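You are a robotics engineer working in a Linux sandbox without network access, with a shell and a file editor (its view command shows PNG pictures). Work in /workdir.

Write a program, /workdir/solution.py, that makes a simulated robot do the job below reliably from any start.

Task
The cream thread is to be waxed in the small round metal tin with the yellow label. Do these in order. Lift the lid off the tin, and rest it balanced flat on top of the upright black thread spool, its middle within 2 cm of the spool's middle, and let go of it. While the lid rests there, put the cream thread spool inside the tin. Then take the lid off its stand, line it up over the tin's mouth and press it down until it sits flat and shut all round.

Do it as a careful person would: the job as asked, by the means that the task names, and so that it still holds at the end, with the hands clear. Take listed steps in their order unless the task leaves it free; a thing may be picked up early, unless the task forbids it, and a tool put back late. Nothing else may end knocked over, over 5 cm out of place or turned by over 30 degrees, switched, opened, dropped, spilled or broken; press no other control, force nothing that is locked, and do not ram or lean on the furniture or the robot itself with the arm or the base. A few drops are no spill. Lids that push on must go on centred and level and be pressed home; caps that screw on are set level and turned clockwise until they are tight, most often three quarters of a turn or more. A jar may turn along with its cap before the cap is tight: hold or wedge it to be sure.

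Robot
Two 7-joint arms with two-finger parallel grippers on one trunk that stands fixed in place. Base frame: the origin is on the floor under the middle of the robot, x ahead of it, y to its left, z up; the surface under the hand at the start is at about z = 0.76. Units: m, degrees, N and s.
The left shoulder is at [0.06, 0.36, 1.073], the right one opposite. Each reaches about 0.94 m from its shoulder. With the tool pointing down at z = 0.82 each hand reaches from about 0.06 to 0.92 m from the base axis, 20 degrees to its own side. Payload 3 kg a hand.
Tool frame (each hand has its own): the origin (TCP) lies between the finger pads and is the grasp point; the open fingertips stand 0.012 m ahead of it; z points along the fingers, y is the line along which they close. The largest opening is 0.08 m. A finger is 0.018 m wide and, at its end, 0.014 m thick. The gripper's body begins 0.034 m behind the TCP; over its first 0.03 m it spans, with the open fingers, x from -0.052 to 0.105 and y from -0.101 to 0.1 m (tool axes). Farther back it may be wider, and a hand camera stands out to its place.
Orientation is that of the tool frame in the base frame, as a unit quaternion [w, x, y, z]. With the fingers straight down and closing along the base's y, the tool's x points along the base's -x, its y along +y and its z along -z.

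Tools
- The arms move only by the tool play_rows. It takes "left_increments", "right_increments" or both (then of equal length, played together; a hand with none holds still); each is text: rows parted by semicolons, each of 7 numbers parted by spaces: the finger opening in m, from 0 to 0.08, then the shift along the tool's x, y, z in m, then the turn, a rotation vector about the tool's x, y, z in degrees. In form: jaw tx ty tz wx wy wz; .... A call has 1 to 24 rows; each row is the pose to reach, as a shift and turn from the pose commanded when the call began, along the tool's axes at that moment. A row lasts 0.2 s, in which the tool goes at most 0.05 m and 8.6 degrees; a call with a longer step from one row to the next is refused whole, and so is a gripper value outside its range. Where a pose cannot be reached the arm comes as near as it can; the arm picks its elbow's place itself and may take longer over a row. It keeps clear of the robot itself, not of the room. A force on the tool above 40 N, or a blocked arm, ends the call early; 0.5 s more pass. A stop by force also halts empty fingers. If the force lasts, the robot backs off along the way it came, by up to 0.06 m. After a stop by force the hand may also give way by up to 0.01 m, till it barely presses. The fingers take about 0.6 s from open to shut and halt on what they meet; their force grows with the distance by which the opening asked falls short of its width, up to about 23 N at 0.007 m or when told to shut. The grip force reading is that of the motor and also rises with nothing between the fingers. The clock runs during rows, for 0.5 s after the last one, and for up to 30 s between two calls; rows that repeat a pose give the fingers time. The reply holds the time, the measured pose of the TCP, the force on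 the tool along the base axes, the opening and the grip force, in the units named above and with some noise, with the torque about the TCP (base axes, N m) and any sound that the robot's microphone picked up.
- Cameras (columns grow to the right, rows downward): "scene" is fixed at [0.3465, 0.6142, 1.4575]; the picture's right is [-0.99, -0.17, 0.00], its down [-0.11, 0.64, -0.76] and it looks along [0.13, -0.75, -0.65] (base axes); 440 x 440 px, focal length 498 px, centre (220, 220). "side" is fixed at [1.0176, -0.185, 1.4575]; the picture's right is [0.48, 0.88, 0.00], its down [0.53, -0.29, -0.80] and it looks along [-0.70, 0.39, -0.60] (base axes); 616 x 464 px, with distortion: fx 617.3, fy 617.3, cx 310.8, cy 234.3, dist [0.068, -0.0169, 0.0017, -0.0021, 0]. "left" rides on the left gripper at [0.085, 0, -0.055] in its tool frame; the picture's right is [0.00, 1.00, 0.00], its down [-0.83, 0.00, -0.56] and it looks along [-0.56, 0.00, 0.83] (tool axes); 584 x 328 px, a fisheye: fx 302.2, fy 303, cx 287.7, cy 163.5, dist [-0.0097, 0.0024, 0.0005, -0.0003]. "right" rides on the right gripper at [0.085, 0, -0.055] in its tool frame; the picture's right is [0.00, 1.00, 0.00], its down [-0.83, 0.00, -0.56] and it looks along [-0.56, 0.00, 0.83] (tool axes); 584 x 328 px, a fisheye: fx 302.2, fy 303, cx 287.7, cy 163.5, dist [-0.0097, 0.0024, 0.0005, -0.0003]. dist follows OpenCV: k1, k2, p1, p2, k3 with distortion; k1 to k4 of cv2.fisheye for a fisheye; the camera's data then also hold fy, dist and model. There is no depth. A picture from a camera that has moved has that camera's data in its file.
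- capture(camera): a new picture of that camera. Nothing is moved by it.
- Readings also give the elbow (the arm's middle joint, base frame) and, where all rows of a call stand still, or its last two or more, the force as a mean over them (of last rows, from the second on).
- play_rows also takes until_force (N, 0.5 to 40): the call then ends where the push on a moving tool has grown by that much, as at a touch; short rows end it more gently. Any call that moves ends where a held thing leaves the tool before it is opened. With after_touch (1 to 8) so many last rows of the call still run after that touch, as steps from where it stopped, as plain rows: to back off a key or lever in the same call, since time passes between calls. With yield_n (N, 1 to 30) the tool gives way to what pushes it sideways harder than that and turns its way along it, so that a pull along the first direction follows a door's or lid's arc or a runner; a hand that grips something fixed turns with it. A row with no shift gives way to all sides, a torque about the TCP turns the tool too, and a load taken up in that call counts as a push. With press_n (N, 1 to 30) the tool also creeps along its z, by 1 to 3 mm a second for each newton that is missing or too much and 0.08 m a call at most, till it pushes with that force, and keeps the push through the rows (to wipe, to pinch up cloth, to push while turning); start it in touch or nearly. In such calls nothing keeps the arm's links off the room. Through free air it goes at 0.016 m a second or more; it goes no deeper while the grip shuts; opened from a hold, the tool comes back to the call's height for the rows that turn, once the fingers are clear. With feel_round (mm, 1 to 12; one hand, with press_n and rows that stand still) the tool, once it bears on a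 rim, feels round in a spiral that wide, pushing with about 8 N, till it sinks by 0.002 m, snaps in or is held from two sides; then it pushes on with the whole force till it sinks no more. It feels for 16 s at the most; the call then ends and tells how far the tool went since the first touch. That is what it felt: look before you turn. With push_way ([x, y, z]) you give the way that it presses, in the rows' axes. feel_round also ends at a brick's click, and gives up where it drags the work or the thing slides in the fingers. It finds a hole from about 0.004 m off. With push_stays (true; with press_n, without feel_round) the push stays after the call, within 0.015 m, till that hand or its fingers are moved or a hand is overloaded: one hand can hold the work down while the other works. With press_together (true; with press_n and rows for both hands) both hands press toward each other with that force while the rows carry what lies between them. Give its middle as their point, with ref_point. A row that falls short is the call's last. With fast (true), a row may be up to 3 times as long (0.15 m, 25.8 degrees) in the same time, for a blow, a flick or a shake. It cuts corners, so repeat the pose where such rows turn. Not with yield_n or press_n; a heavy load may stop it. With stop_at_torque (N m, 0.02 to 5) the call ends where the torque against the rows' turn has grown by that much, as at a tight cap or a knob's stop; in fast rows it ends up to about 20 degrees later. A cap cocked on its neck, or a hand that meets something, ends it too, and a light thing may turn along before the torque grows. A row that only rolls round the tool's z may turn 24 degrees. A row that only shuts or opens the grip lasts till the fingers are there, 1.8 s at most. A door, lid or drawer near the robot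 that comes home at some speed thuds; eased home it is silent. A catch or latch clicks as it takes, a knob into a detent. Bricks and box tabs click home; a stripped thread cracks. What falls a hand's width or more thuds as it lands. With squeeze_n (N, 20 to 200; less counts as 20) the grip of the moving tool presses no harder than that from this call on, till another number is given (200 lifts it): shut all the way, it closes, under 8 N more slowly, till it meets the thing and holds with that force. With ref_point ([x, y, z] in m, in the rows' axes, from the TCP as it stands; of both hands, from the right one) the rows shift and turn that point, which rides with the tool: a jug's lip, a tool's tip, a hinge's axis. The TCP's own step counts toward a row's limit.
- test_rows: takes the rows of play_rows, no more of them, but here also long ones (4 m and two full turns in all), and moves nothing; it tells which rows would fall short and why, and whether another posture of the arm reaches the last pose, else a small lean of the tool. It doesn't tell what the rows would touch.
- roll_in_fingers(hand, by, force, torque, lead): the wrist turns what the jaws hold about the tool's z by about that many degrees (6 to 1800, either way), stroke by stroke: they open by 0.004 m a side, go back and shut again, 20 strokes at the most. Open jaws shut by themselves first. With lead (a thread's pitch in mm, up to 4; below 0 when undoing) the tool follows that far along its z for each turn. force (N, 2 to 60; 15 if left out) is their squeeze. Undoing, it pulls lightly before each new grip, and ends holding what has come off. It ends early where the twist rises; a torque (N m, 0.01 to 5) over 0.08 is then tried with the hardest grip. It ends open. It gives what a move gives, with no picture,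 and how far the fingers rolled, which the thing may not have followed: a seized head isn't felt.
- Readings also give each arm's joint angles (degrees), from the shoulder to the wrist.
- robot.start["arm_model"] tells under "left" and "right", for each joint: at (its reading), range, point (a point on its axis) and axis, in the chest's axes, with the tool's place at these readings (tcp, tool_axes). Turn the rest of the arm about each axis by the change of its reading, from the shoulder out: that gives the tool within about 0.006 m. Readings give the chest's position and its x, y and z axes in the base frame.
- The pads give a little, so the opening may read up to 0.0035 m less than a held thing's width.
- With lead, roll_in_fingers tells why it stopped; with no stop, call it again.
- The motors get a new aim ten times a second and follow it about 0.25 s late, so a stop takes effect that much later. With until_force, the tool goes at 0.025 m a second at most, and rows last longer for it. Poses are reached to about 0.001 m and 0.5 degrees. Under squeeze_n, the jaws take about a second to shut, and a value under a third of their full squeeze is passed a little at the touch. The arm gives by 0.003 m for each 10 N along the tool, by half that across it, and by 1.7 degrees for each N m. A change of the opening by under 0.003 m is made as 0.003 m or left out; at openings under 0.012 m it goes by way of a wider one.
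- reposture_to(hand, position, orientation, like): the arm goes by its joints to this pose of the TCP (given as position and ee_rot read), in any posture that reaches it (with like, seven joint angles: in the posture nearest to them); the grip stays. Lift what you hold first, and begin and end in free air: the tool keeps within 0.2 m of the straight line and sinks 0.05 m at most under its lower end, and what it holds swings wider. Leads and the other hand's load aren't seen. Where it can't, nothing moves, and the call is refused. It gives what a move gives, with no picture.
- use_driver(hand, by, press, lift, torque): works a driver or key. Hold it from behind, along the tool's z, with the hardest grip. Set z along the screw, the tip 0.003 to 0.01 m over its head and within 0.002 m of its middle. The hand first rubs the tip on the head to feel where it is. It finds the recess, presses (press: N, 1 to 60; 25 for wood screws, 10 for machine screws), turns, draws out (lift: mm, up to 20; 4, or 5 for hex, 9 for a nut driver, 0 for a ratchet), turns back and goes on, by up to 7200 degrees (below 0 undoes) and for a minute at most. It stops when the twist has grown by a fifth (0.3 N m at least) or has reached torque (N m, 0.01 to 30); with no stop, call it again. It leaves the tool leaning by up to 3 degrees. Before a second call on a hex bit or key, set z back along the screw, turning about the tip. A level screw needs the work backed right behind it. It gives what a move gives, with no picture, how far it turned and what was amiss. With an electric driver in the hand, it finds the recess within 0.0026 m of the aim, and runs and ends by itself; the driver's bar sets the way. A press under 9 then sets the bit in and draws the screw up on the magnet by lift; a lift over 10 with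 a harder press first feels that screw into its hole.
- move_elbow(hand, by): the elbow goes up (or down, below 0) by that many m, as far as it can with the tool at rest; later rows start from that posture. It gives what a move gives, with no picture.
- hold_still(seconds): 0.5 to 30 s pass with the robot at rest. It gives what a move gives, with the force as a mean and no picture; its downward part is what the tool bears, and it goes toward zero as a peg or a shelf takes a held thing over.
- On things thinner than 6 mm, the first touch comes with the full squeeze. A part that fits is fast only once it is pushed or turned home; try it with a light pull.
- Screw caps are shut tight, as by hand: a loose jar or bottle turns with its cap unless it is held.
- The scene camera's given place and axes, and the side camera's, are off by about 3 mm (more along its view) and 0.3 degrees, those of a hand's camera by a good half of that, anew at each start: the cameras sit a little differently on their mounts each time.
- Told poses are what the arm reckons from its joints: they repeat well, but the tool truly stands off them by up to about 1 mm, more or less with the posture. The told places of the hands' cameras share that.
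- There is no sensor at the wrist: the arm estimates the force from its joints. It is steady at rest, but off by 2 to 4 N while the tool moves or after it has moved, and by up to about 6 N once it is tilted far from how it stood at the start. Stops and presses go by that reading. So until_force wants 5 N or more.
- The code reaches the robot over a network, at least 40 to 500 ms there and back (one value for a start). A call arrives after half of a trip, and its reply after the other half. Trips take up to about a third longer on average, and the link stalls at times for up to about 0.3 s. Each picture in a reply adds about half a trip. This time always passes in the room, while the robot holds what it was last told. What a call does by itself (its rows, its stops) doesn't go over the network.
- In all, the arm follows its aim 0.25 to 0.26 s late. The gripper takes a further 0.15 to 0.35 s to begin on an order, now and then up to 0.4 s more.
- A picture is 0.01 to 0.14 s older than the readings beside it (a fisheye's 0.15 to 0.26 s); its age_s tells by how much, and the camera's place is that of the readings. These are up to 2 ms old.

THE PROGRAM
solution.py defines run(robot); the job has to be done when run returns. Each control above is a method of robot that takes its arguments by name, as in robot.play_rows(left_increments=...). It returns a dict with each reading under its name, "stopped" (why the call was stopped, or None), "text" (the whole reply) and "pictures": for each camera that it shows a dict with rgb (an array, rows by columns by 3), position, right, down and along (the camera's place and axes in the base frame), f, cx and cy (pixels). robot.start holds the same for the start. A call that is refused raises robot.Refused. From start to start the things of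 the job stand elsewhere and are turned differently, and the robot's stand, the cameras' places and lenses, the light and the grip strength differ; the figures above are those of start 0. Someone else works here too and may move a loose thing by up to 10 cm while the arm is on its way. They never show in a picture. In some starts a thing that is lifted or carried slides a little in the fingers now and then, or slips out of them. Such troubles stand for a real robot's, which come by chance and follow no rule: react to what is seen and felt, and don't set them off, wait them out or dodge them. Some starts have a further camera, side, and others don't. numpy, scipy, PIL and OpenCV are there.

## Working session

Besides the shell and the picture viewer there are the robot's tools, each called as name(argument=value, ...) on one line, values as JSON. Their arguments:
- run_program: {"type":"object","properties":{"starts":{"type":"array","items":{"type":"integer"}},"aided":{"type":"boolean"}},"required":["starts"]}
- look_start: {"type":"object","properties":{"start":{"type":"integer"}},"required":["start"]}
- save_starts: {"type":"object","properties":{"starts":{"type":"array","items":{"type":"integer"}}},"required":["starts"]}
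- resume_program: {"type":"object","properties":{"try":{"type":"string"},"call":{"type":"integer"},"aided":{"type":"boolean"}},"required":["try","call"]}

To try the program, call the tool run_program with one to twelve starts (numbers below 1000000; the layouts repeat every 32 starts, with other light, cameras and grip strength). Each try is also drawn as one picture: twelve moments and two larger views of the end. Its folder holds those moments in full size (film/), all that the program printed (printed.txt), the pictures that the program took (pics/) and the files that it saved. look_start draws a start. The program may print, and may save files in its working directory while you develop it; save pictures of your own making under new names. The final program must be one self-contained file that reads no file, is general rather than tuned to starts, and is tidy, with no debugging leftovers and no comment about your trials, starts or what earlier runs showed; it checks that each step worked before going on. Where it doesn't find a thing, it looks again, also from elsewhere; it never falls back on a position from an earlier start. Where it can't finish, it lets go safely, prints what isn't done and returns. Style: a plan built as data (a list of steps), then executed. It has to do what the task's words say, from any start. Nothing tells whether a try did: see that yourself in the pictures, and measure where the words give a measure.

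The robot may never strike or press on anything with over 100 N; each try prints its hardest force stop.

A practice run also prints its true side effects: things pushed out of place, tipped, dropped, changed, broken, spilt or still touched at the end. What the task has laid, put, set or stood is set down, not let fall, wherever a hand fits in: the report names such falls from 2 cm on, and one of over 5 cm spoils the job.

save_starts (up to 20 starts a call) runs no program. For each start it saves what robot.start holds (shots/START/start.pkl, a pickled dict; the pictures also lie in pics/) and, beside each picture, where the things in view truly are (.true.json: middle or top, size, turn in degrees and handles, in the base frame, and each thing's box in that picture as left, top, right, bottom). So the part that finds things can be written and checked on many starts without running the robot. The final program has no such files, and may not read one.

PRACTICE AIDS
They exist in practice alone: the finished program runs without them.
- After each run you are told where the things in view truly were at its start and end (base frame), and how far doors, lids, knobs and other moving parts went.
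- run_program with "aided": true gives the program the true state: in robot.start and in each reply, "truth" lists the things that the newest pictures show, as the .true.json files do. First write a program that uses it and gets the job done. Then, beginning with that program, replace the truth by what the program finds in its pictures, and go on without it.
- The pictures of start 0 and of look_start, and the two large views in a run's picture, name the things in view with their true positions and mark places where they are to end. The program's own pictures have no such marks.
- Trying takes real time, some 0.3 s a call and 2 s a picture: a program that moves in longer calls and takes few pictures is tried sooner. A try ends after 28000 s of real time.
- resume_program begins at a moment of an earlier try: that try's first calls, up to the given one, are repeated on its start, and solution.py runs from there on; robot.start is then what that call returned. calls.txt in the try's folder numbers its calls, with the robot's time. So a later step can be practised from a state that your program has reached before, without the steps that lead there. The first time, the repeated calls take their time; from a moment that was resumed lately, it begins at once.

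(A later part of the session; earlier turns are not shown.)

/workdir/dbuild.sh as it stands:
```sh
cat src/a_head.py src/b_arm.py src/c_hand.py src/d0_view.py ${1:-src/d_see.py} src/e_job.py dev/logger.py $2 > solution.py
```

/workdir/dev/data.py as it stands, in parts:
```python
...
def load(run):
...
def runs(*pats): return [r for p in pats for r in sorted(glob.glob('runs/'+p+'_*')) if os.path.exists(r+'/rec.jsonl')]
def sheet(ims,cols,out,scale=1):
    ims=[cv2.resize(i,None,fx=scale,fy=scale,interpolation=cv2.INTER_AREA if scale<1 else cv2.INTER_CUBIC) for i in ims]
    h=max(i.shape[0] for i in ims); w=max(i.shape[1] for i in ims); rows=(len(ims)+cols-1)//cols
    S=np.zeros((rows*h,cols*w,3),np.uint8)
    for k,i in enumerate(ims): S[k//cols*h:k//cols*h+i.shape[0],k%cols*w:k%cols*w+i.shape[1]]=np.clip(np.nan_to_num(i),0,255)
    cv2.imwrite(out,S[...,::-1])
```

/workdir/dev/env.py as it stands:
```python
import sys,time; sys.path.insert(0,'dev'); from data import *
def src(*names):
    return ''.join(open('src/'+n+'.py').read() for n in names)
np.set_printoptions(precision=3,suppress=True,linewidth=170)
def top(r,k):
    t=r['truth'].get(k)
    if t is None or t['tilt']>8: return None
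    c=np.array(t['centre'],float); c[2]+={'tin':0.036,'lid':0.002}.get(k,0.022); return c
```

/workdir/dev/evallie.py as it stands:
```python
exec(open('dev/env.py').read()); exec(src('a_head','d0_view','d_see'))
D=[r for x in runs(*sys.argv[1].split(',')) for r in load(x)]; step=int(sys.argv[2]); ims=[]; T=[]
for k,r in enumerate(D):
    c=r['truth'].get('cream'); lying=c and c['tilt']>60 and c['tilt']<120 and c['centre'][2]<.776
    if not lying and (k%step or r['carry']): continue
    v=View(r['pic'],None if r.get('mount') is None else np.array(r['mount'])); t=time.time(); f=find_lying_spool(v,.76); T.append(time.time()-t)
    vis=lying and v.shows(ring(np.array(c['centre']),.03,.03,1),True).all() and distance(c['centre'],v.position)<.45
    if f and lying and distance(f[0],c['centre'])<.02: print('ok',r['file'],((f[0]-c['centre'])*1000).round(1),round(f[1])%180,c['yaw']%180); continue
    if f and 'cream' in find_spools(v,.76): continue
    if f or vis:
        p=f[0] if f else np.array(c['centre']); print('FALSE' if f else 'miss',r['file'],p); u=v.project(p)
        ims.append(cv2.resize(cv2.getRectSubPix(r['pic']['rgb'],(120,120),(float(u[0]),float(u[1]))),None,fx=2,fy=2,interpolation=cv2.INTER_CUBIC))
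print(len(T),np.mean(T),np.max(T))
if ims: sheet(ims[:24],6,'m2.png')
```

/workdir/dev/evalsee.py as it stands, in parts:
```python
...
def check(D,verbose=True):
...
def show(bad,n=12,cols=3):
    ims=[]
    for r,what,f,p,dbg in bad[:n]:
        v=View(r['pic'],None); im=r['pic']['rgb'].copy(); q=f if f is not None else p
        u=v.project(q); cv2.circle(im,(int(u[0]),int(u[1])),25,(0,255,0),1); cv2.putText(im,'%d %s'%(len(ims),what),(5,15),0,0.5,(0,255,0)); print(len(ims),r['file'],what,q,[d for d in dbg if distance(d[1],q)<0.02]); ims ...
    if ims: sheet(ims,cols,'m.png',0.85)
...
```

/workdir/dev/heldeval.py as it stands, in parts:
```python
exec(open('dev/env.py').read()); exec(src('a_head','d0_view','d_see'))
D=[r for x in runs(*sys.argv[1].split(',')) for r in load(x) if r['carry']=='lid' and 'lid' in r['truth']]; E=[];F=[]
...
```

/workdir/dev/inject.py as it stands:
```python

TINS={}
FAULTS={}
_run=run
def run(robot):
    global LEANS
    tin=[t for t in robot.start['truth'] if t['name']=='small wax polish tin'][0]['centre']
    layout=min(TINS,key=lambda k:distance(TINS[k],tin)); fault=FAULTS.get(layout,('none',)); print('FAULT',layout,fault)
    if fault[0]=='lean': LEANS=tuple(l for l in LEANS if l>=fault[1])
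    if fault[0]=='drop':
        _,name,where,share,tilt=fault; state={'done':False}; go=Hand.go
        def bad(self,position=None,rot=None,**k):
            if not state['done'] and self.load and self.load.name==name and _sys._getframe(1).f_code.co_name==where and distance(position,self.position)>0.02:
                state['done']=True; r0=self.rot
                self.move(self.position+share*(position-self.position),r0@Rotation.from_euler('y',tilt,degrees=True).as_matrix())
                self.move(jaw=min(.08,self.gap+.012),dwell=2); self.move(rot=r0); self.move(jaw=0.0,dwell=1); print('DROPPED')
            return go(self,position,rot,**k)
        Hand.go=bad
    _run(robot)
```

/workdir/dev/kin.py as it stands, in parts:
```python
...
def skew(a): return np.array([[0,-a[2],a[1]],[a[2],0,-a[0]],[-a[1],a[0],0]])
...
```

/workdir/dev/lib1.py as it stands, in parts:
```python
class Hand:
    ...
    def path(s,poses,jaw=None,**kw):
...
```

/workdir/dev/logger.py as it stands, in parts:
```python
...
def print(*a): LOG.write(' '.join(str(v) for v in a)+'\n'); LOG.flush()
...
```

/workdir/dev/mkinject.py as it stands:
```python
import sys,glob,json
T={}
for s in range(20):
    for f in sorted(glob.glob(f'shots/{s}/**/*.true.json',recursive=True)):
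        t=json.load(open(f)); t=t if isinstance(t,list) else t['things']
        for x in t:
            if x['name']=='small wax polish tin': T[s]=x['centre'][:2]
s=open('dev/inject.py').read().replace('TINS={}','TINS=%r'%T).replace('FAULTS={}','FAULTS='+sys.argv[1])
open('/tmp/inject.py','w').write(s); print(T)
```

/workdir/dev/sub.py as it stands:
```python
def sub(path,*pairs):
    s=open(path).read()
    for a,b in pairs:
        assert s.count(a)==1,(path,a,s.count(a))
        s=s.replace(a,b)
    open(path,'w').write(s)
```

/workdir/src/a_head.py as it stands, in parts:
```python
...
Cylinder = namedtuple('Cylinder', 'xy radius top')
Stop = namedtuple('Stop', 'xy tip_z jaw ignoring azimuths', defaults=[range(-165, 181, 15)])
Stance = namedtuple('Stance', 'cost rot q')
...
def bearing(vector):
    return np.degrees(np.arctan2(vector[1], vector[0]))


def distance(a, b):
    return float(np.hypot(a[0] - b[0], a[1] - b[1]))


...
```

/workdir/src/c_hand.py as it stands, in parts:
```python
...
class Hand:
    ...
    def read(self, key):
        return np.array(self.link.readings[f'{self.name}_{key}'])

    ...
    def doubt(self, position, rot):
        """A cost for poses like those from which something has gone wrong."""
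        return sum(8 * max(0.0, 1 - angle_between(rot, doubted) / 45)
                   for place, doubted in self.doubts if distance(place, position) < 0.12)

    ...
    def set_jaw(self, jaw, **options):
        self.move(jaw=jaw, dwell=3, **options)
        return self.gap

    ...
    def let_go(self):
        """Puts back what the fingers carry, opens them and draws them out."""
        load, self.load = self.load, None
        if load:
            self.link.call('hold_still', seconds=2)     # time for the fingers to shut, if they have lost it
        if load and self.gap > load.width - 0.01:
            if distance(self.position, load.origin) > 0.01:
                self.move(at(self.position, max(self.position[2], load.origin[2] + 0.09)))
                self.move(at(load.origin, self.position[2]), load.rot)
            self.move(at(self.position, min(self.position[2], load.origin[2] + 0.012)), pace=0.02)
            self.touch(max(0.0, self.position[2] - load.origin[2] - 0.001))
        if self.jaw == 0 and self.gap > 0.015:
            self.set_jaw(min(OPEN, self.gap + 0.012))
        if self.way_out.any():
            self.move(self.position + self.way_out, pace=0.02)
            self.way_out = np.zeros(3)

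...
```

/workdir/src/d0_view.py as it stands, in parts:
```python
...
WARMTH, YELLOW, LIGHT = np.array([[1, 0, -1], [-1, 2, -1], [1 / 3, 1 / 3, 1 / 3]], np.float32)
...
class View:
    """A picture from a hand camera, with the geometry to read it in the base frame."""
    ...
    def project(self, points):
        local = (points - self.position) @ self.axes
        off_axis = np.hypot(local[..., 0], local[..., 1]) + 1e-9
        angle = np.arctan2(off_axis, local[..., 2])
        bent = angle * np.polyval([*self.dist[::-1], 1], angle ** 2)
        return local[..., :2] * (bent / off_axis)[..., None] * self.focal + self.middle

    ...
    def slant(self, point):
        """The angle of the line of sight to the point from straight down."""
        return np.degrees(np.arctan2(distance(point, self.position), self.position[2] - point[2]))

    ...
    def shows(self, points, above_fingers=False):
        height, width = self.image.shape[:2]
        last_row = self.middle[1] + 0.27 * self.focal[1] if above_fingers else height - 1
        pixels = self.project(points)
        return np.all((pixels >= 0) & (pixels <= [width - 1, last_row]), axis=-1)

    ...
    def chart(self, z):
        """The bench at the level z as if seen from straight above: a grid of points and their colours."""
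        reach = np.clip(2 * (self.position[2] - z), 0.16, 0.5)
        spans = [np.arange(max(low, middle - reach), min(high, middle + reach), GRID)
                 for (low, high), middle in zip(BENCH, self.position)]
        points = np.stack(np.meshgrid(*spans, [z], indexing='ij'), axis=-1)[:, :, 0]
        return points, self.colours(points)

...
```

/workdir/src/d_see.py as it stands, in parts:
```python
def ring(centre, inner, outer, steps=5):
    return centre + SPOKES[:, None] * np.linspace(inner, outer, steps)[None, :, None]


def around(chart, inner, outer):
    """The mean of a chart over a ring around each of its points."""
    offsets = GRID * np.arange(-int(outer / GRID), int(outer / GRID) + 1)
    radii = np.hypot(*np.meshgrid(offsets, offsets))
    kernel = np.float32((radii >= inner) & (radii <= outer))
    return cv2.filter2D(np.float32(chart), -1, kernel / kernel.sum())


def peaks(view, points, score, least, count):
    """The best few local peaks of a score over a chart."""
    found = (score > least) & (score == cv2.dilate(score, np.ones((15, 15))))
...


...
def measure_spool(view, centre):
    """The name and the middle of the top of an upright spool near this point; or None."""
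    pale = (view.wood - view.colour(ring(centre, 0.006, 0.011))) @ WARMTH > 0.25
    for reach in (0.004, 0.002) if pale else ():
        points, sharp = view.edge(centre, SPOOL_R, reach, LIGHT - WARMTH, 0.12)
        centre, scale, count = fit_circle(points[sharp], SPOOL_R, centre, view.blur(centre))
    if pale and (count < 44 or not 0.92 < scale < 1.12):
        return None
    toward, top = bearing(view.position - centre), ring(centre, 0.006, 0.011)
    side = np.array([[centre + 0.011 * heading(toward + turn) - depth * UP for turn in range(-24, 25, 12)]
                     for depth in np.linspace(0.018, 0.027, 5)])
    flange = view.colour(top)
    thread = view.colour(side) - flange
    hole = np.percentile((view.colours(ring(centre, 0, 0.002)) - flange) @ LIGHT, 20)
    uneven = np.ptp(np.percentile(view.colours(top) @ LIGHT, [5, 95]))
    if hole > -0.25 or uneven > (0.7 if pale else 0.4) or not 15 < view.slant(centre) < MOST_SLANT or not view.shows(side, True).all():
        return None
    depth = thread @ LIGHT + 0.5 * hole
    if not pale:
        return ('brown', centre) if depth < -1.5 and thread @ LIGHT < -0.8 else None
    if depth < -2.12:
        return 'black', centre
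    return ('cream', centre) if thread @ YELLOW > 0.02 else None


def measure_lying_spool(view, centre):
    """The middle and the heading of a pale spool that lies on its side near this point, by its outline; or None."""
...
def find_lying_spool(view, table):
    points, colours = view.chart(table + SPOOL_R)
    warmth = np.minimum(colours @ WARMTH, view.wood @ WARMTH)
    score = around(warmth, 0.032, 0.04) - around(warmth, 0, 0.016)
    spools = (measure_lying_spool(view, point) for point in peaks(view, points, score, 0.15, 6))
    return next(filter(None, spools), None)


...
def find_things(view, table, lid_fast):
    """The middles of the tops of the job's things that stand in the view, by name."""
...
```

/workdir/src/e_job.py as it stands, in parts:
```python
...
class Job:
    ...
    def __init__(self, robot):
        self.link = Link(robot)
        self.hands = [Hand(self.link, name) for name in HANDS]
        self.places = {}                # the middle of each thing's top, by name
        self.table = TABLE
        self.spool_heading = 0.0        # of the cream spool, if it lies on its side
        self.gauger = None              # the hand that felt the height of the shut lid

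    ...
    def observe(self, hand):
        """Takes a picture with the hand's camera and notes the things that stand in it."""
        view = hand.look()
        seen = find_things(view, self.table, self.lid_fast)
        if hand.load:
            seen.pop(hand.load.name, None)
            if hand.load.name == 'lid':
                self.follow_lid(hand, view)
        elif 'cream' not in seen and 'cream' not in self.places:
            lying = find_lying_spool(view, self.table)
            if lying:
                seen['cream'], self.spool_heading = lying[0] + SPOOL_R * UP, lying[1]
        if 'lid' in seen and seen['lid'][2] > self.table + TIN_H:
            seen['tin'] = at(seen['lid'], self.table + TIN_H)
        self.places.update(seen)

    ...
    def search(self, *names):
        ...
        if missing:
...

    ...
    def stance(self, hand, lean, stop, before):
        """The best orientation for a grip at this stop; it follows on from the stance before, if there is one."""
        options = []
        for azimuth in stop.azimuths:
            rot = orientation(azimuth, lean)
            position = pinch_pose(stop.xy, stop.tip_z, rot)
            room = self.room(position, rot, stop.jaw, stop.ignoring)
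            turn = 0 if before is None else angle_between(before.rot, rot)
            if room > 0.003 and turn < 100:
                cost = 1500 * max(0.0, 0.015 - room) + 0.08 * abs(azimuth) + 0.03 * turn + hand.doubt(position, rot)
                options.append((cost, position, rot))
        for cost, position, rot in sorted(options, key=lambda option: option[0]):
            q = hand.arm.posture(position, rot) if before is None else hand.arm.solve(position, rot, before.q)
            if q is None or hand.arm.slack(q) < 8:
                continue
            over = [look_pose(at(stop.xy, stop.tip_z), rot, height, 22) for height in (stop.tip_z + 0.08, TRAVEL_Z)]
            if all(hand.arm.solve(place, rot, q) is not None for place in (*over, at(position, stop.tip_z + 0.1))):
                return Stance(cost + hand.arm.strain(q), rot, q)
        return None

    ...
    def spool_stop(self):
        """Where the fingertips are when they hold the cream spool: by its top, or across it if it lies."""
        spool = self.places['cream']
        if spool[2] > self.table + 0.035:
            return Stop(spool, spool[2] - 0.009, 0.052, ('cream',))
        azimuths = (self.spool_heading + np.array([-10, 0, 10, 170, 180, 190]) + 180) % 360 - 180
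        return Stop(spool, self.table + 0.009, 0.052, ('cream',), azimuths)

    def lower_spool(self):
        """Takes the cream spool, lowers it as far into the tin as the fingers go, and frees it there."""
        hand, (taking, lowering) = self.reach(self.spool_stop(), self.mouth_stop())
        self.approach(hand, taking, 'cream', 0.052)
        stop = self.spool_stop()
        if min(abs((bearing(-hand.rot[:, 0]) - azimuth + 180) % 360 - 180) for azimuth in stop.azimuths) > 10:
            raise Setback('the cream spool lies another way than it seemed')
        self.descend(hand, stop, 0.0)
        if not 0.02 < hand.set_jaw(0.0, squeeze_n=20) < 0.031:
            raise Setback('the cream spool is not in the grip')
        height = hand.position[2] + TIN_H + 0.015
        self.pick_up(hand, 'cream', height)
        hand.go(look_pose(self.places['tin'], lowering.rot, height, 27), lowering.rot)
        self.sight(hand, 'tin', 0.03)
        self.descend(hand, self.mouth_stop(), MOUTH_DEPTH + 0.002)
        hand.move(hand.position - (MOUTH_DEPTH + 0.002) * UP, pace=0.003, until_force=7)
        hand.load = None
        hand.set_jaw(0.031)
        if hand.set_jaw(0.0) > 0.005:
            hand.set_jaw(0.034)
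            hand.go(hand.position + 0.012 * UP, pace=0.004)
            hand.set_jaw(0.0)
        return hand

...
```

```bash
cd /workdir && cat > dev/pics.py <<'EOF'
exec(open('dev/env.py').read()); exec(src('a_head','d0_view','d_see'))
ims=[]
for spec in sys.argv[1:]:
  run,a,b=spec.split(':')
  for r in [r for r in load('runs/'+run) if float(a)<=r['t']<=float(b)]:
    v=View(r['pic'],None if r.get('mount') is None else np.array(r['mount'])); f=find_things(v,.76,r['fast']); im=r['pic']['rgb'].copy()
    if 'cream' not in f:
        l=find_lying_spool(v,.76)
        if l: f['lying']=l[0]
    for k,p in f.items():
        u=v.project(p); cv2.putText(im,k,(int(u[0])+8,int(u[1])),0,0.45,(0,255,0))
    cv2.putText(im,'%.0f %s %s'%(r['t'],os.path.basename(r['file']),r['tags'][-2]if len(r['tags'])>1 else ''),(5,15),0,0.5,(0,255,255)); ims.append(im)
    print('%.0f'%r['t'],r['file'][5:],list(f),{k:round(v.slant(np.array(t['centre']))) for k,t in r['truth'].items()})
sheet(ims[:12],3,'m.png',0.85)
EOF
python dev/pics.py 032_start41:225:240 032_start41:255:265 032_start47:165:182
```

```text
232 032_start41/pics/208_left.png [] {'tin': 48, 'lid': 64, 'black': 62, 'cream': 20}
235 032_start41/pics/211_left.png ['tin'] {'tin': 45, 'lid': 62, 'black': 59, 'cream': 19}
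238 032_start41/pics/215_left.png [] {'tin': 46, 'lid': 63, 'black': 60, 'cream': 19}
259 032_start41/pics/230_left.png [] {'tin': 21, 'lid': 54, 'black': 50, 'cream': 20}
262 032_start41/pics/233_left.png [] {'tin': 23, 'lid': 52, 'black': 49, 'cream': 19}
165 032_start47/pics/143_left.png ['cream'] {'tin': 50, 'lid': 68, 'black': 65, 'cream': 49}
168 032_start47/pics/147_left.png [] {'tin': 65, 'lid': 78, 'black': 73, 'cream': 46}
171 032_start47/pics/150_left.png [] {'tin': 63, 'lid': 73, 'black': 69, 'cream': 40}
174 032_start47/pics/154_left.png [] {'tin': 57, 'lid': 75, 'black': 71, 'cream': 41}
182 032_start47/pics/161_left.png ['lid'] {'tin': 40, 'lid': 58, 'black': 55, 'cream': 23}
```

View /workdir/m.png

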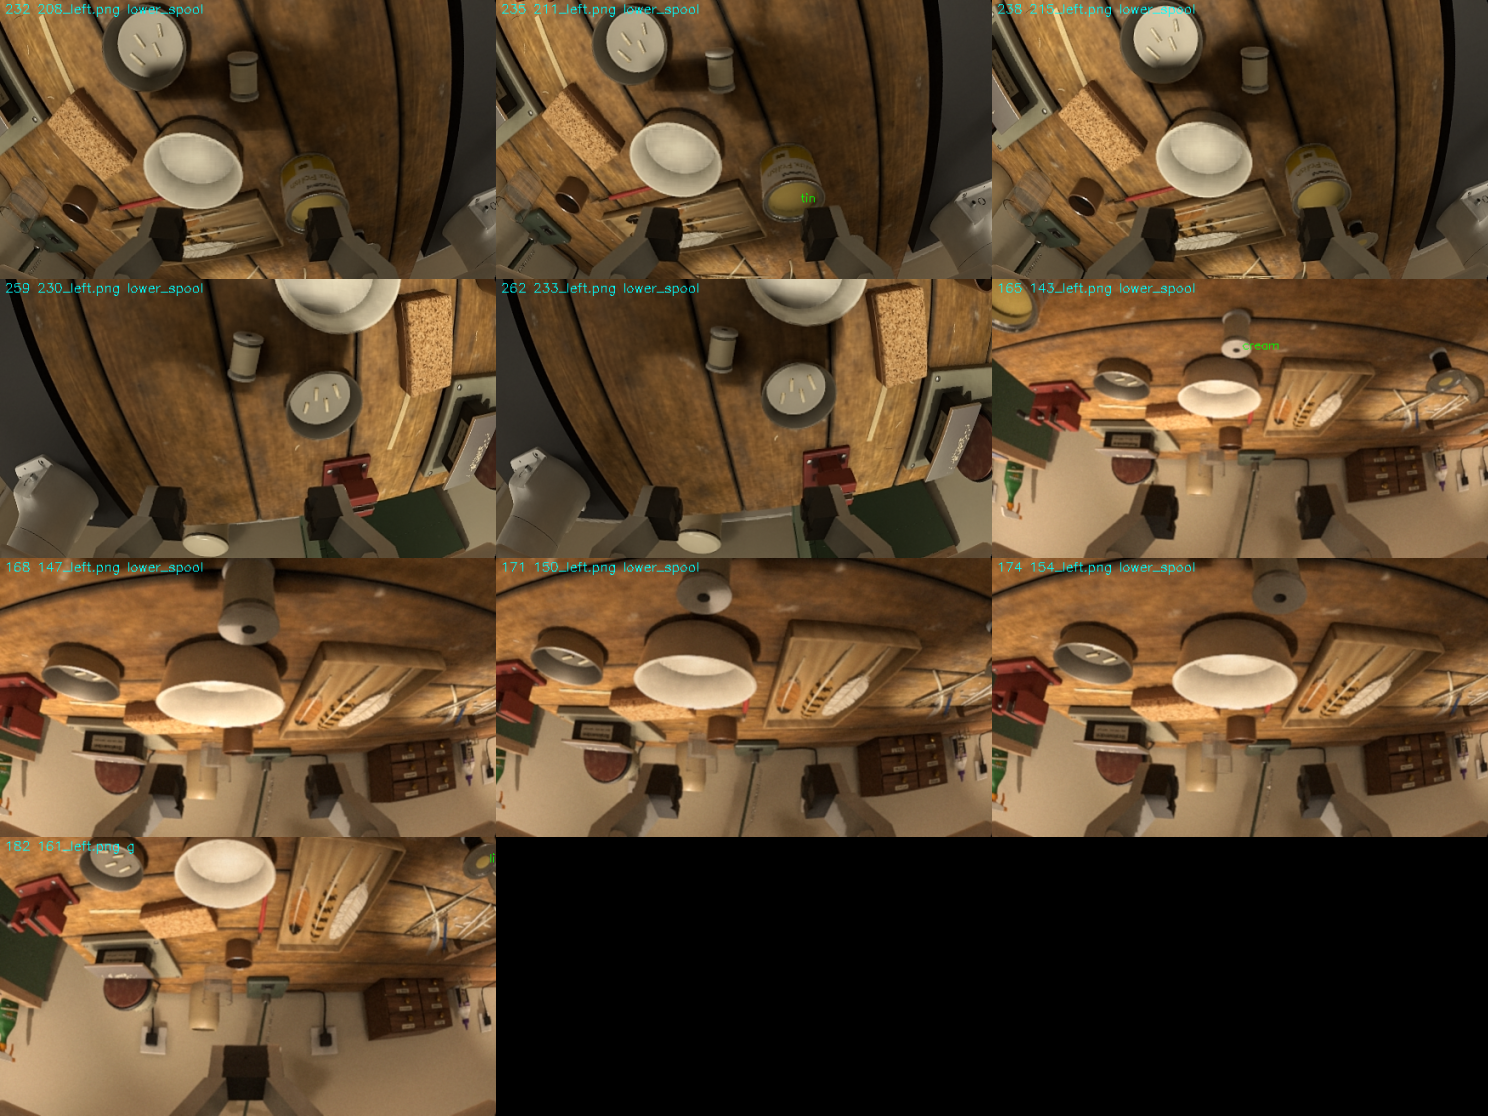

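```bash
cd /workdir && cat > dev/why.py <<'EOF'
# prints the locals of a measure function at each return, for candidates near the true cream spool
exec(open('dev/env.py').read()); exec(src('a_head','d0_view','d_see'))
fn=sys.argv[1]
for spec in sys.argv[2:]:
  run,a,b=spec.split(':')
  for r in [r for r in load('runs/'+run) if float(a)<=r['t']<=float(b)]:
    v=View(r['pic'],None if r.get('mount') is None else np.array(r['mount'])); c=np.array(r['truth']['cream']['centre']); print(r['file'])
    def tr(f,e,arg):
        if f.f_code.co_name!=fn: return None
        if e=='return' and distance(f.f_locals['centre'],c)<.025:
            L=f.f_locals; o={k:np.round(L[k],2) for k in ('pale','count','scale','hole','uneven','depth') if k in L}
            if 'sharp' in L: o['sharp']=L['sharp'].sum()
            if 'fit' in L: o['n']=np.sum(np.abs(L['fit'].fun)<np.pi/4)
            if 'thread' in L: t=L['thread']; o['thread']=[np.percentile(t@T,[20,50]).round(2) for T in (LIGHT,WARMTH,YELLOW)]
            print('   line',f.f_lineno,((L['centre']-c)*1000).round(1)[:2],arg is not None,' '.join('%s=%s'%x for x in o.items()).replace('array',''))
        return tr
    sys.settrace(tr); (find_lying_spool if 'lying' in fn else find_spools)(v,.76); sys.settrace(None)
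EOF
python dev/why.py measure_lying_spool 032_start41:190:310; python dev/why.py measure_spool 032_start47:165:210
```

```text
runs/032_start41/pics/178_left.png
   line 286 [ 1.2 -1.1] True sharp=54 n=49 thread=[([0.88, 0.93]), ([-0.56, -0.55]), ([-0.04, -0.04])]
runs/032_start41/pics/182_left.png
   line 285 [-0.1 -0.3] False sharp=57 n=34 thread=[([0.7, 0.8]), ([-0.54, -0.53]), ([-0.07, -0.06])]
runs/032_start41/pics/188_right.png
runs/032_start41/pics/191_right.png
   line 286 [0.4 2.2] True sharp=58 n=57 thread=[([1.05, 1.13]), ([-0.68, -0.67]), ([-0.17, -0.16])]
runs/032_start41/pics/195_right.png
   line 286 [0.4 2.7] True sharp=58 n=58 thread=[([0.96, 1.02]), ([-0.72, -0.7 ]), ([-0.18, -0.17])]
runs/032_start41/pics/208_left.png
runs/032_start41/pics/211_left.png
runs/032_start41/pics/215_left.png
runs/032_start41/pics/221_left.png
runs/032_start41/pics/225_left.png
   line 286 [-0.5 -1.1] True sharp=50 n=47 thread=[([0.91, 0.98]), ([-0.56, -0.56]), ([-0.06, -0.05])]
runs/032_start41/pics/230_left.png
runs/032_start41/pics/233_left.png
runs/032_start41/pics/237_left.png
runs/032_start41/pics/242_left.png
runs/032_start41/pics/247_left.png
   line 286 [-0.6 -1.6] True sharp=55 n=52 thread=[([0.9 , 0.96]), ([-0.61, -0.61]), ([-0.08, -0.08])]
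runs/032_start41/pics/251_left.png
runs/032_start41/pics/254_left.png
runs/032_start41/pics/258_left.png
runs/032_start41/pics/264_left.png
runs/032_start41/pics/268_left.png
   line 286 [-0.6 -1. ] True sharp=49 n=46 thread=[([0.91, 0.99]), ([-0.58, -0.58]), ([-0.05, -0.04])]
runs/032_start41/pics/273_left.png
runs/032_start47/pics/143_left.pngTraceback (most recent call last):
    return bound(*args, **kwds)
numpy._core._exceptions._UFuncOutputCastingError: Cannot cast ufunc 'multiply' output from dtype('float64') to dtype('bool') with casting rule 'same_kind'

During handling of the above exception, another exception occurred:

Traceback (most recent call last):
  File "/workdir/dev/why.py", line 17, in <module>
    sys.settrace(tr); (find_lying_spool if 'lying' in fn else find_spools)(v,.76); sys.settrace(None)
                      ~~~~~~~~~~~~~~~~~~~~~~~~~~~~~~~~~~~~~~~~~~~~~~~~~~~~^^^^^^^
  File "<string>", line 304, in find_spools
  File "<string>", line 261, in measure_spool
  File "/workdir/dev/why.py", line 11, in tr
    L=f.f_locals; o={k:np.round(L[k],2) for k in ('pale','count','scale','hole','uneven','depth') if k in L}
                       ~~~~~~~~^^^^^^^^
numpy._core._exceptions._UFuncOutputCastingError: Cannot cast ufunc 'multiply' output from dtype('float64') to dtype('bool') with casting rule 'same_kind'
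```

```bash
cd /workdir && sed -i 's/np.round(L\[k\],2) for k/round(float(L[k]),2) for k/' dev/why.py; python dev/why.py measure_spool 032_start47:165:210; cat > /tmp/rank.py <<'EOF'
exec(open('dev/env.py').read()); exec(src('a_head','d0_view','d_see'))
for x in runs('030','032'):
  for r in load(x):
    c=r['truth'].get('cream')
    if not(c and 60<c['tilt']<120 and c['centre'][2]<.776) or r['carry']: continue
    c=np.array(c['centre']); v=View(r['pic'],None if r.get('mount') is None else np.array(r['mount']))
    if not v.shows(ring(c,.03,.03,1),True).all() or v.slant(c)>63: continue
    points, colours = v.chart(.774); w=colours@WARMTH; o=[]
    wm = np.minimum(w, v.wood @ WARMTH); l=colours@LIGHT
    near=np.linalg.norm(points-c,axis=2)<.012
    S=[around(wm, 0.032, 0.04) - around(wm, 0, 0.016), around(w, 0.03, 0.038) - around(w, 0, 0.014)]
    S.append(np.minimum(S[1],.5*(around(l,0,.012)-around(l,.028,.036))))
    S.append(np.minimum(S[1],(around(l,0,.012)-around(l,.028,.036))))
    for s in S:
        P=peaks(v,points,s,0.05,40); k=[i for i,p in enumerate(P) if distance(p,c)<.013]; o.append('%.2f #%s'%(s[near].max(),k[0] if k else '-'))
    print(r['file'][5:],round(float(v.wood@WARMTH),2),o)
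EOF
python /tmp/rank.py | tr -d "'" | awk 'NR%2==0 || /start41/'
```

```text
runs/032_start47/pics/143_left.png
   line 261 [-0.7 -1.1] True pale=1.0 count=60.0 scale=1.01 hole=-1.19 uneven=0.1 depth=-1.62 sharp=60 thread=[([-1.02, -1.02]), ([0.45, 0.45]), ([0.1, 0.1])]
runs/032_start47/pics/147_left.png
   line 255 [-1.1 -1. ] False pale=1.0 count=49.0 scale=1.01 hole=-1.16 uneven=0.96 sharp=60 thread=[([-0.53, -0.53]), ([0.3, 0.3]), ([0.08, 0.08])]
runs/032_start47/pics/150_left.png
   line 255 [-1.1 -0.8] False pale=1.0 count=51.0 scale=1.0 hole=-1.37 uneven=0.89 sharp=60 thread=[([0.05, 0.05]), ([0.35, 0.35]), ([0.09, 0.09])]
runs/032_start47/pics/154_left.png
   line 255 [-1.  -1.1] False pale=1.0 count=48.0 scale=1.0 hole=-1.24 uneven=0.16 sharp=60 thread=[([0.13, 0.13]), ([0.35, 0.35]), ([0.09, 0.09])]
runs/032_start47/pics/161_left.png
runs/032_start47/pics/165_left.png
   line 261 [-1. -1.] True pale=1.0 count=60.0 scale=1.01 hole=-1.03 uneven=0.1 depth=-1.54 sharp=60 thread=[([-1.02, -1.02]), ([0.46, 0.46]), ([0.14, 0.14])]
runs/032_start47/pics/170_left.png
   line 261 [-1.  -0.6] True pale=1.0 count=60.0 scale=1.01 hole=-1.28 uneven=0.09 depth=-1.84 sharp=60 thread=[([-1.2, -1.2]), ([0.53, 0.53]), ([0.15, 0.15])]
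runs/032_start47/pics/173_left.png
   line 246 [-1.4  0.9] False pale=1.0 count=36.0 scale=1.1 sharp=58
runs/032_start47/pics/176_left.png
   line 255 [-1.2 -0.3] False pale=1.0 count=58.0 scale=0.99 hole=-1.38 uneven=0.82 sharp=60 thread=[([-0.5, -0.5]), ([0.52, 0.52]), ([0.1, 0.1])]
runs/032_start47/pics/181_left.png
   line 255 [-1.1 -0.6] False pale=1.0 count=45.0 scale=1.0 hole=-1.7 uneven=0.86 sharp=60 thread=[([-0.11, -0.11]), ([0.43, 0.43]), ([0.08, 0.08])]
030_start19/pics/195_right.png 0.94 [0.34 #2, 0.52 #1, 0.37 #2, 0.52 #1]
030_start19/pics/215_right.png 0.9 [0.39 #2, 0.52 #-, 0.36 #1, 0.52 #0]
030_start19/pics/222_right.png 0.96 [0.32 #2, 0.48 #3, 0.36 #1, 0.48 #2]
030_start19/pics/256_right.png 0.93 [0.33 #3, 0.51 #1, 0.35 #2, 0.51 #1]
030_start19/pics/276_right.png 0.9 [0.38 #0, 0.51 #-, 0.35 #1, 0.51 #-]
030_start19/pics/283_right.png 0.96 [0.32 #2, 0.48 #3, 0.35 #1, 0.48 #2]
030_start19/pics/316_right.png 0.93 [0.32 #4, 0.50 #1, 0.36 #2, 0.50 #1]
030_start19/pics/335_right.png 0.89 [0.38 #1, 0.52 #-, 0.36 #1, 0.52 #1]
030_start19/pics/343_right.png 0.95 [0.32 #2, 0.48 #3, 0.35 #2, 0.48 #2]
030_start19/pics/376_right.png 0.94 [0.34 #4, 0.52 #1, 0.36 #3, 0.52 #1]
030_start19/pics/395_right.png 0.89 [0.37 #2, 0.51 #-, 0.36 #1, 0.51 #1]
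030_start19/pics/402_right.png 0.95 [0.31 #2, 0.46 #3, 0.36 #1, 0.46 #2]
030_start19/pics/435_right.png 0.93 [0.32 #4, 0.49 #1, 0.35 #3, 0.49 #1]
030_start19/pics/453_right.png 0.9 [0.38 #0, 0.52 #-, 0.37 #1, 0.52 #2]
030_start19/pics/461_right.png 0.95 [0.31 #2, 0.47 #3, 0.34 #1, 0.47 #2]
032_start19/pics/178_right.png 0.87 [0.40 #2, 0.52 #1, 0.44 #-, 0.51 #0]
032_start39/pics/182_left.png 0.94 [0.53 #0, 0.57 #0, 0.52 #0, 0.57 #0]
032_start39/pics/191_right.png 0.74 [0.29 #-, 0.46 #3, 0.39 #-, 0.46 #2]
032_start39/pics/208_left.png 0.72 [0.27 #4, 0.54 #-, 0.50 #0, 0.54 #-]
032_start39/pics/214_left.png 0.77 [0.33 #1, 0.64 #-, 0.49 #-, 0.64 #-]
032_start39/pics/225_right.png 0.71 [0.27 #-, 0.56 #2, 0.44 #-, 0.56 #2]
032_start39/pics/239_right.png 0.71 [0.26 #4, 0.53 #2, 0.46 #-, 0.53 #2]
032_start39/pics/255_left.png 0.76 [0.28 #-, 0.62 #-, 0.47 #-, 0.62 #-]
032_start41/pics/178_left.png 0.86 [0.47 #0, 0.52 #1, 0.52 #0, 0.52 #0]
032_start41/pics/182_left.png 0.91 [0.47 #0, 0.49 #1, 0.48 #0, 0.49 #1]
032_start41/pics/188_right.png 0.76 [0.30 #6, 0.60 #1, 0.60 #0, 0.60 #0]
032_start41/pics/191_right.png 0.72 [0.28 #5, 0.59 #1, 0.59 #0, 0.59 #0]
032_start41/pics/195_right.png 0.85 [0.35 #3, 0.56 #0, 0.50 #0, 0.56 #0]
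032_start41/pics/208_left.png 0.73 [0.16 #26, 0.63 #1, 0.62 #0, 0.63 #0]
032_start41/pics/211_left.png 0.7 [0.20 #12, 0.58 #1, 0.48 #0, 0.58 #0]
032_start41/pics/215_left.png 0.7 [0.13 #-, 0.68 #1, 0.64 #0, 0.68 #0]
032_start41/pics/221_left.png 0.66 [0.16 #18, 0.57 #1, 0.57 #0, 0.57 #0]
032_start41/pics/225_left.png 0.66 [0.29 #1, 0.50 #1, 0.50 #0, 0.50 #1]
032_start41/pics/230_left.png 0.75 [0.27 #6, 0.59 #0, 0.58 #0, 0.59 #0]
032_start41/pics/233_left.png 0.73 [0.24 #7, 0.59 #0, 0.54 #0, 0.59 #0]
032_start41/pics/237_left.png 0.7 [0.23 #7, 0.57 #0, 0.52 #0, 0.57 #0]
032_start41/pics/242_left.png 0.69 [0.22 #9, 0.60 #0, 0.58 #0, 0.60 #0]
032_start41/pics/247_left.png 0.72 [0.35 #0, 0.54 #0, 0.51 #0, 0.54 #0]
032_start41/pics/251_left.png 0.74 [0.19 #17, 0.62 #1, 0.61 #0, 0.62 #0]
032_start41/pics/254_left.png 0.72 [0.20 #13, 0.53 #3, 0.48 #0, 0.53 #0]
032_start41/pics/258_left.png 0.73 [0.19 #19, 0.72 #1, 0.69 #0, 0.72 #0]
032_start41/pics/264_left.png 0.7 [0.16 #28, 0.62 #2, 0.61 #0, 0.62 #0]
032_start41/pics/268_left.png 0.71 [0.33 #1, 0.52 #2, 0.52 #0, 0.52 #0]
032_start41/pics/273_left.png 0.8 [0.30 #6, 0.60 #0, 0.58 #0, 0.60 #0]
032_start41/pics/276_left.png 0.76 [0.27 #10, 0.55 #1, 0.54 #1, 0.55 #1]
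032_start41/pics/280_left.png 0.77 [0.28 #5, 0.60 #0, 0.53 #0, 0.60 #0]
032_start41/pics/284_left.png 0.81 [0.27 #7, 0.57 #0, 0.38 #5, 0.57 #0]
032_start41/pics/287_left.png 0.79 [0.28 #5, 0.51 #1, 0.42 #2, 0.51 #1]
032_start43/pics/166_left.png 0.9 [0.43 #4, 0.51 #3, 0.47 #0, 0.51 #1]
```

```bash
cd /workdir && python - <<'EOF'
exec(open('dev/sub.py').read())
sub('src/d_see.py',('''    warmth = np.minimum(colours @ WARMTH, view.wood @ WARMTH)
    score = around(warmth, 0.032, 0.04) - around(warmth, 0, 0.016)
    spools = (measure_lying_spool(view, point) for point in peaks(view, points, score, 0.15, 6))
''','''    score = np.minimum(*(around(tone, 0, 0.013) - around(tone, 0.029, 0.037)
                         for tone in (colours @ -WARMTH, colours @ LIGHT / 2)))
    spools = (measure_lying_spool(view, point) for point in peaks(view, points, score, 0.15, 8))
'''),
('''    uneven = np.ptp(np.percentile(view.colours(top) @ LIGHT, [5, 95]))
    if hole > -0.25 or uneven > (0.7 if pale else 0.4) or not 15''','''    if hole > -0.25 or not 15'''),
('''        return ('brown', centre) if depth < -1.5 and thread @ LIGHT < -0.8 else None
''','''        even = np.ptp(np.percentile(view.colours(top) @ LIGHT, [5, 95])) < 0.4
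        return ('brown', centre) if even and depth < -1.5 and thread @ LIGHT < -0.8 else None
'''))
sub('src/a_head.py',("""Stop = namedtuple('Stop', 'xy tip_z jaw ignoring azimuths', defaults=[range(-165, 181, 15)])""",
"""Stop = namedtuple('Stop', 'xy tip_z jaw ignoring axis', defaults=[None])"""),
('''def distance(a, b):''','''def skew(azimuth, axis):
    """The angle between a heading and an axis on the bench; none if there is no axis."""
    return 0.0 if axis is None else abs((azimuth - axis + 90) % 180 - 90)


def distance(a, b):'''))
sub('src/e_job.py',('''        for azimuth in stop.azimuths:
''','''        for azimuth in range(-165, 181, 15):
'''),
('''            if room > 0.003 and turn < 100:
                cost = 1500 * max(0.0, 0.015 - room) + 0.08 * abs(azimuth) + 0.03 * turn + hand.doubt(position, rot)
''','''            if room > 0.003 and turn < 100 and skew(azimuth, stop.axis) < 35:
                cost = (1500 * max(0.0, 0.015 - room) + 0.08 * abs(azimuth) + 0.03 * turn + hand.doubt(position, rot)
                        + 0.04 * skew(azimuth, stop.axis) ** 2)
'''),
('''        azimuths = (self.spool_heading + np.array([-10, 0, 10, 170, 180, 190]) + 180) % 360 - 180
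        return Stop(spool, self.table + 0.009, 0.052, ('cream',), azimuths)
''','''        return Stop(spool, self.table + 0.009, 0.052, ('cream',), self.spool_axis)
'''),
('''        if min(abs((bearing(-hand.rot[:, 0]) - azimuth + 180) % 360 - 180) for azimuth in stop.azimuths) > 10:
''','''        if skew(bearing(hand.rot[:, 0]), stop.axis) > 40:
'''),
('if not 0.02 < hand.set_jaw(0.0, squeeze_n=20) < 0.031','if not 0.012 < hand.set_jaw(0.0, squeeze_n=20) < 0.031'),
("self.spool_heading = 0.0        # of the cream spool, if it lies on its side","self.spool_axis = 0.0           # the heading of the cream spool, if it lies on its side"),
("seen['cream'], self.spool_heading","seen['cream'], self.spool_axis"))
sub('src/c_hand.py',('if self.jaw == 0 and self.gap > 0.015','if self.jaw == 0 and self.gap > 0.01'))
EOF
(OMP_NUM_THREADS=1 python dev/evalsee.py 030,031,032 FALSE | cut -c1-150) & (OMP_NUM_THREADS=1 python dev/evallie.py 030,031,032 3 > /tmp/lie.txt; grep -c ^ok /tmp/lie.txt; grep -v ^ok /tmp/lie.txt); wait
```

```text
60
miss runs/030_start19/pics/181_left.png [ 0.768 -0.162  0.774]
miss runs/030_start19/pics/242_left.png [ 0.768 -0.162  0.774]
miss runs/030_start19/pics/303_left.png [ 0.768 -0.162  0.774]
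miss runs/030_start19/pics/362_left.png [ 0.768 -0.162  0.774]
miss runs/030_start19/pics/421_left.png [ 0.768 -0.162  0.774]
miss runs/032_start41/pics/182_left.png [ 0.454 -0.155  0.774]
miss runs/032_start41/pics/254_left.png [ 0.455 -0.155  0.774]
421 0.08904448257772486 0.1818697452545166
time 0.16935239644000755 0.30277442932128906
brown 205 mean [0.262 0.258 0.   ] sd [1.279 2.464 0.   ] max [3.8 6.5 0. ]
lid 847 mean [-0.744 -0.139  0.001] sd [1.26  1.301 0.549] max [5.157 5.216 1.6  ]
tin 822 mean [-0.759 -0.081 -0.   ] sd [1.408 1.464 0.   ] max [6.685 5.216 0.   ]
black 304 mean [-0.811 -1.932  0.   ] sd [1.61  2.197 0.   ] max [5.967 7.907 0.   ]
cream 537 mean [-0.661 -0.086  0.   ] sd [1.531 1.708 0.   ] max [6.339 6.224 0.   ]
Counter({'miss cream': 21, 'miss tin': 8, 'miss black': 8, 'miss brown': 5, 'miss lid': 2})
```

```bash
cd /workdir && cat > dev/evalpar.py <<'EOF'
import sys; A=sys.argv; __name__='x'
exec(open('dev/evalsee.py').read())
from multiprocessing import get_context
def one(x):
    import io,contextlib
    with contextlib.redirect_stdout(io.StringIO()): return check(load(x))
import __main__; __main__.one=one; one.__module__='__main__'
with get_context('fork').Pool(os.cpu_count()) as P: bad=[b for l in P.map(one,runs(*A[1].split(','))) for b in l]
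print(collections.Counter(b[1] for b in bad))
import re
sel=[b for b in bad if re.search(A[2],b[1]+' '+'/'.join(b[0]['tags']))]
show(sel[int(A[3]) if len(A)>3 else 0:])
EOF
nproc; OMP_NUM_THREADS=1 python dev/evalpar.py 030,031,032 'miss (cream|black|lid)' | cut -c1-150
```

```text
2
Counter({'miss cream': 21, 'miss tin': 8, 'miss black': 8, 'miss brown': 5, 'miss lid': 2})
0 runs/030_start10/pics/011_left.png miss cream [ 0.397 -0.01   0.803] []
1 runs/030_start12/pics/011_left.png miss cream [0.441 0.039 0.803] []
2 runs/030_start6/pics/215_right.png miss black [0.372 0.26  0.803] []
3 runs/031_start10/pics/011_left.png miss cream [ 0.397 -0.01   0.803] []
4 runs/031_start12/pics/011_left.png miss cream [0.441 0.039 0.803] []
5 runs/031_start18/pics/011_left.png miss black [0.389 0.093 0.803] []
6 runs/031_start18/pics/011_left.png miss cream [0.394 0.002 0.803] []
7 runs/031_start18/pics/067_left.png miss black [0.389 0.093 0.803] []
8 runs/031_start18/pics/067_left.png miss cream [0.394 0.002 0.803] []
9 runs/031_start18/pics/071_left.png miss cream [0.394 0.002 0.803] []
10 runs/031_start18/pics/215_right.png miss black [0.389 0.093 0.803] []
11 runs/031_start9/pics/011_left.png miss lid [0.428 0.003 0.835] []
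```

View /workdir/m.png

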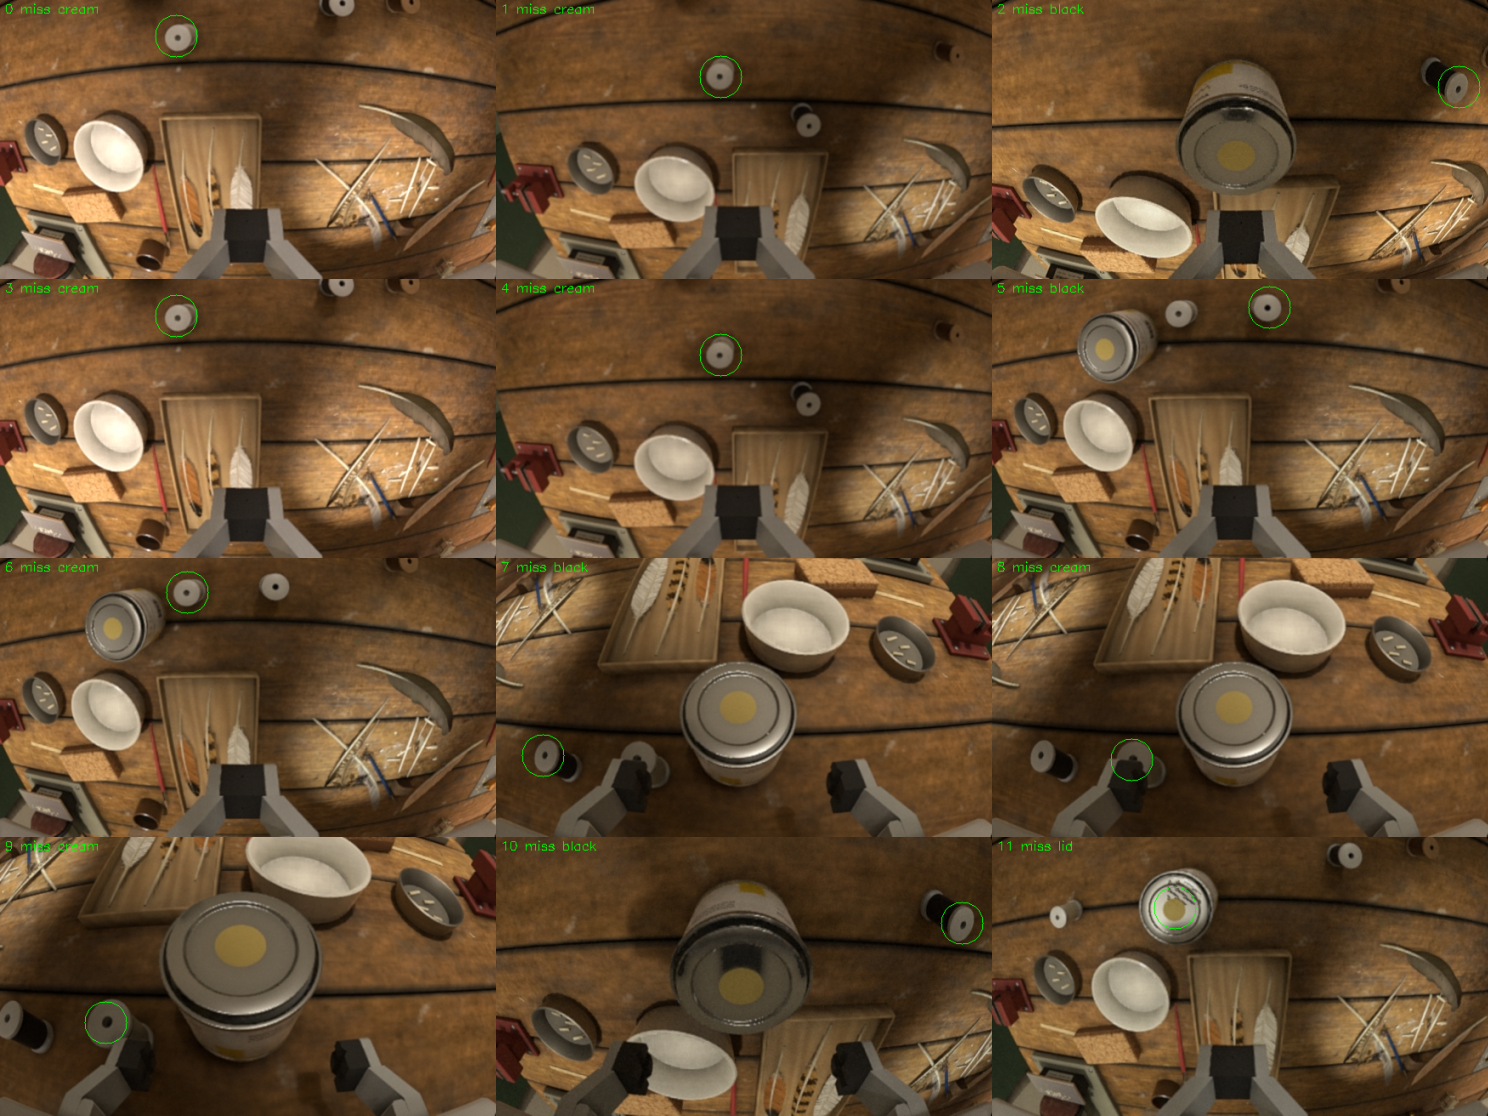

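```bash
cd /workdir; python dev/mkinject.py "{2:('drop','lid','rest_lid',.55,0),14:('drop','lid','lay_lid',.4,0),7:('drop','cream','lower_spool',.3,0),9:('drop','cream','lower_spool',.3,50),11:('drop','cream','lower_spool',.1,-50),18:('drop','lid','rest_lid',.25,0),4:('drop','lid','lay_lid',.1,0)}" >/dev/null && sh dbuild.sh src/d_see.py /tmp/inject.py
```

```text
(no output)
```

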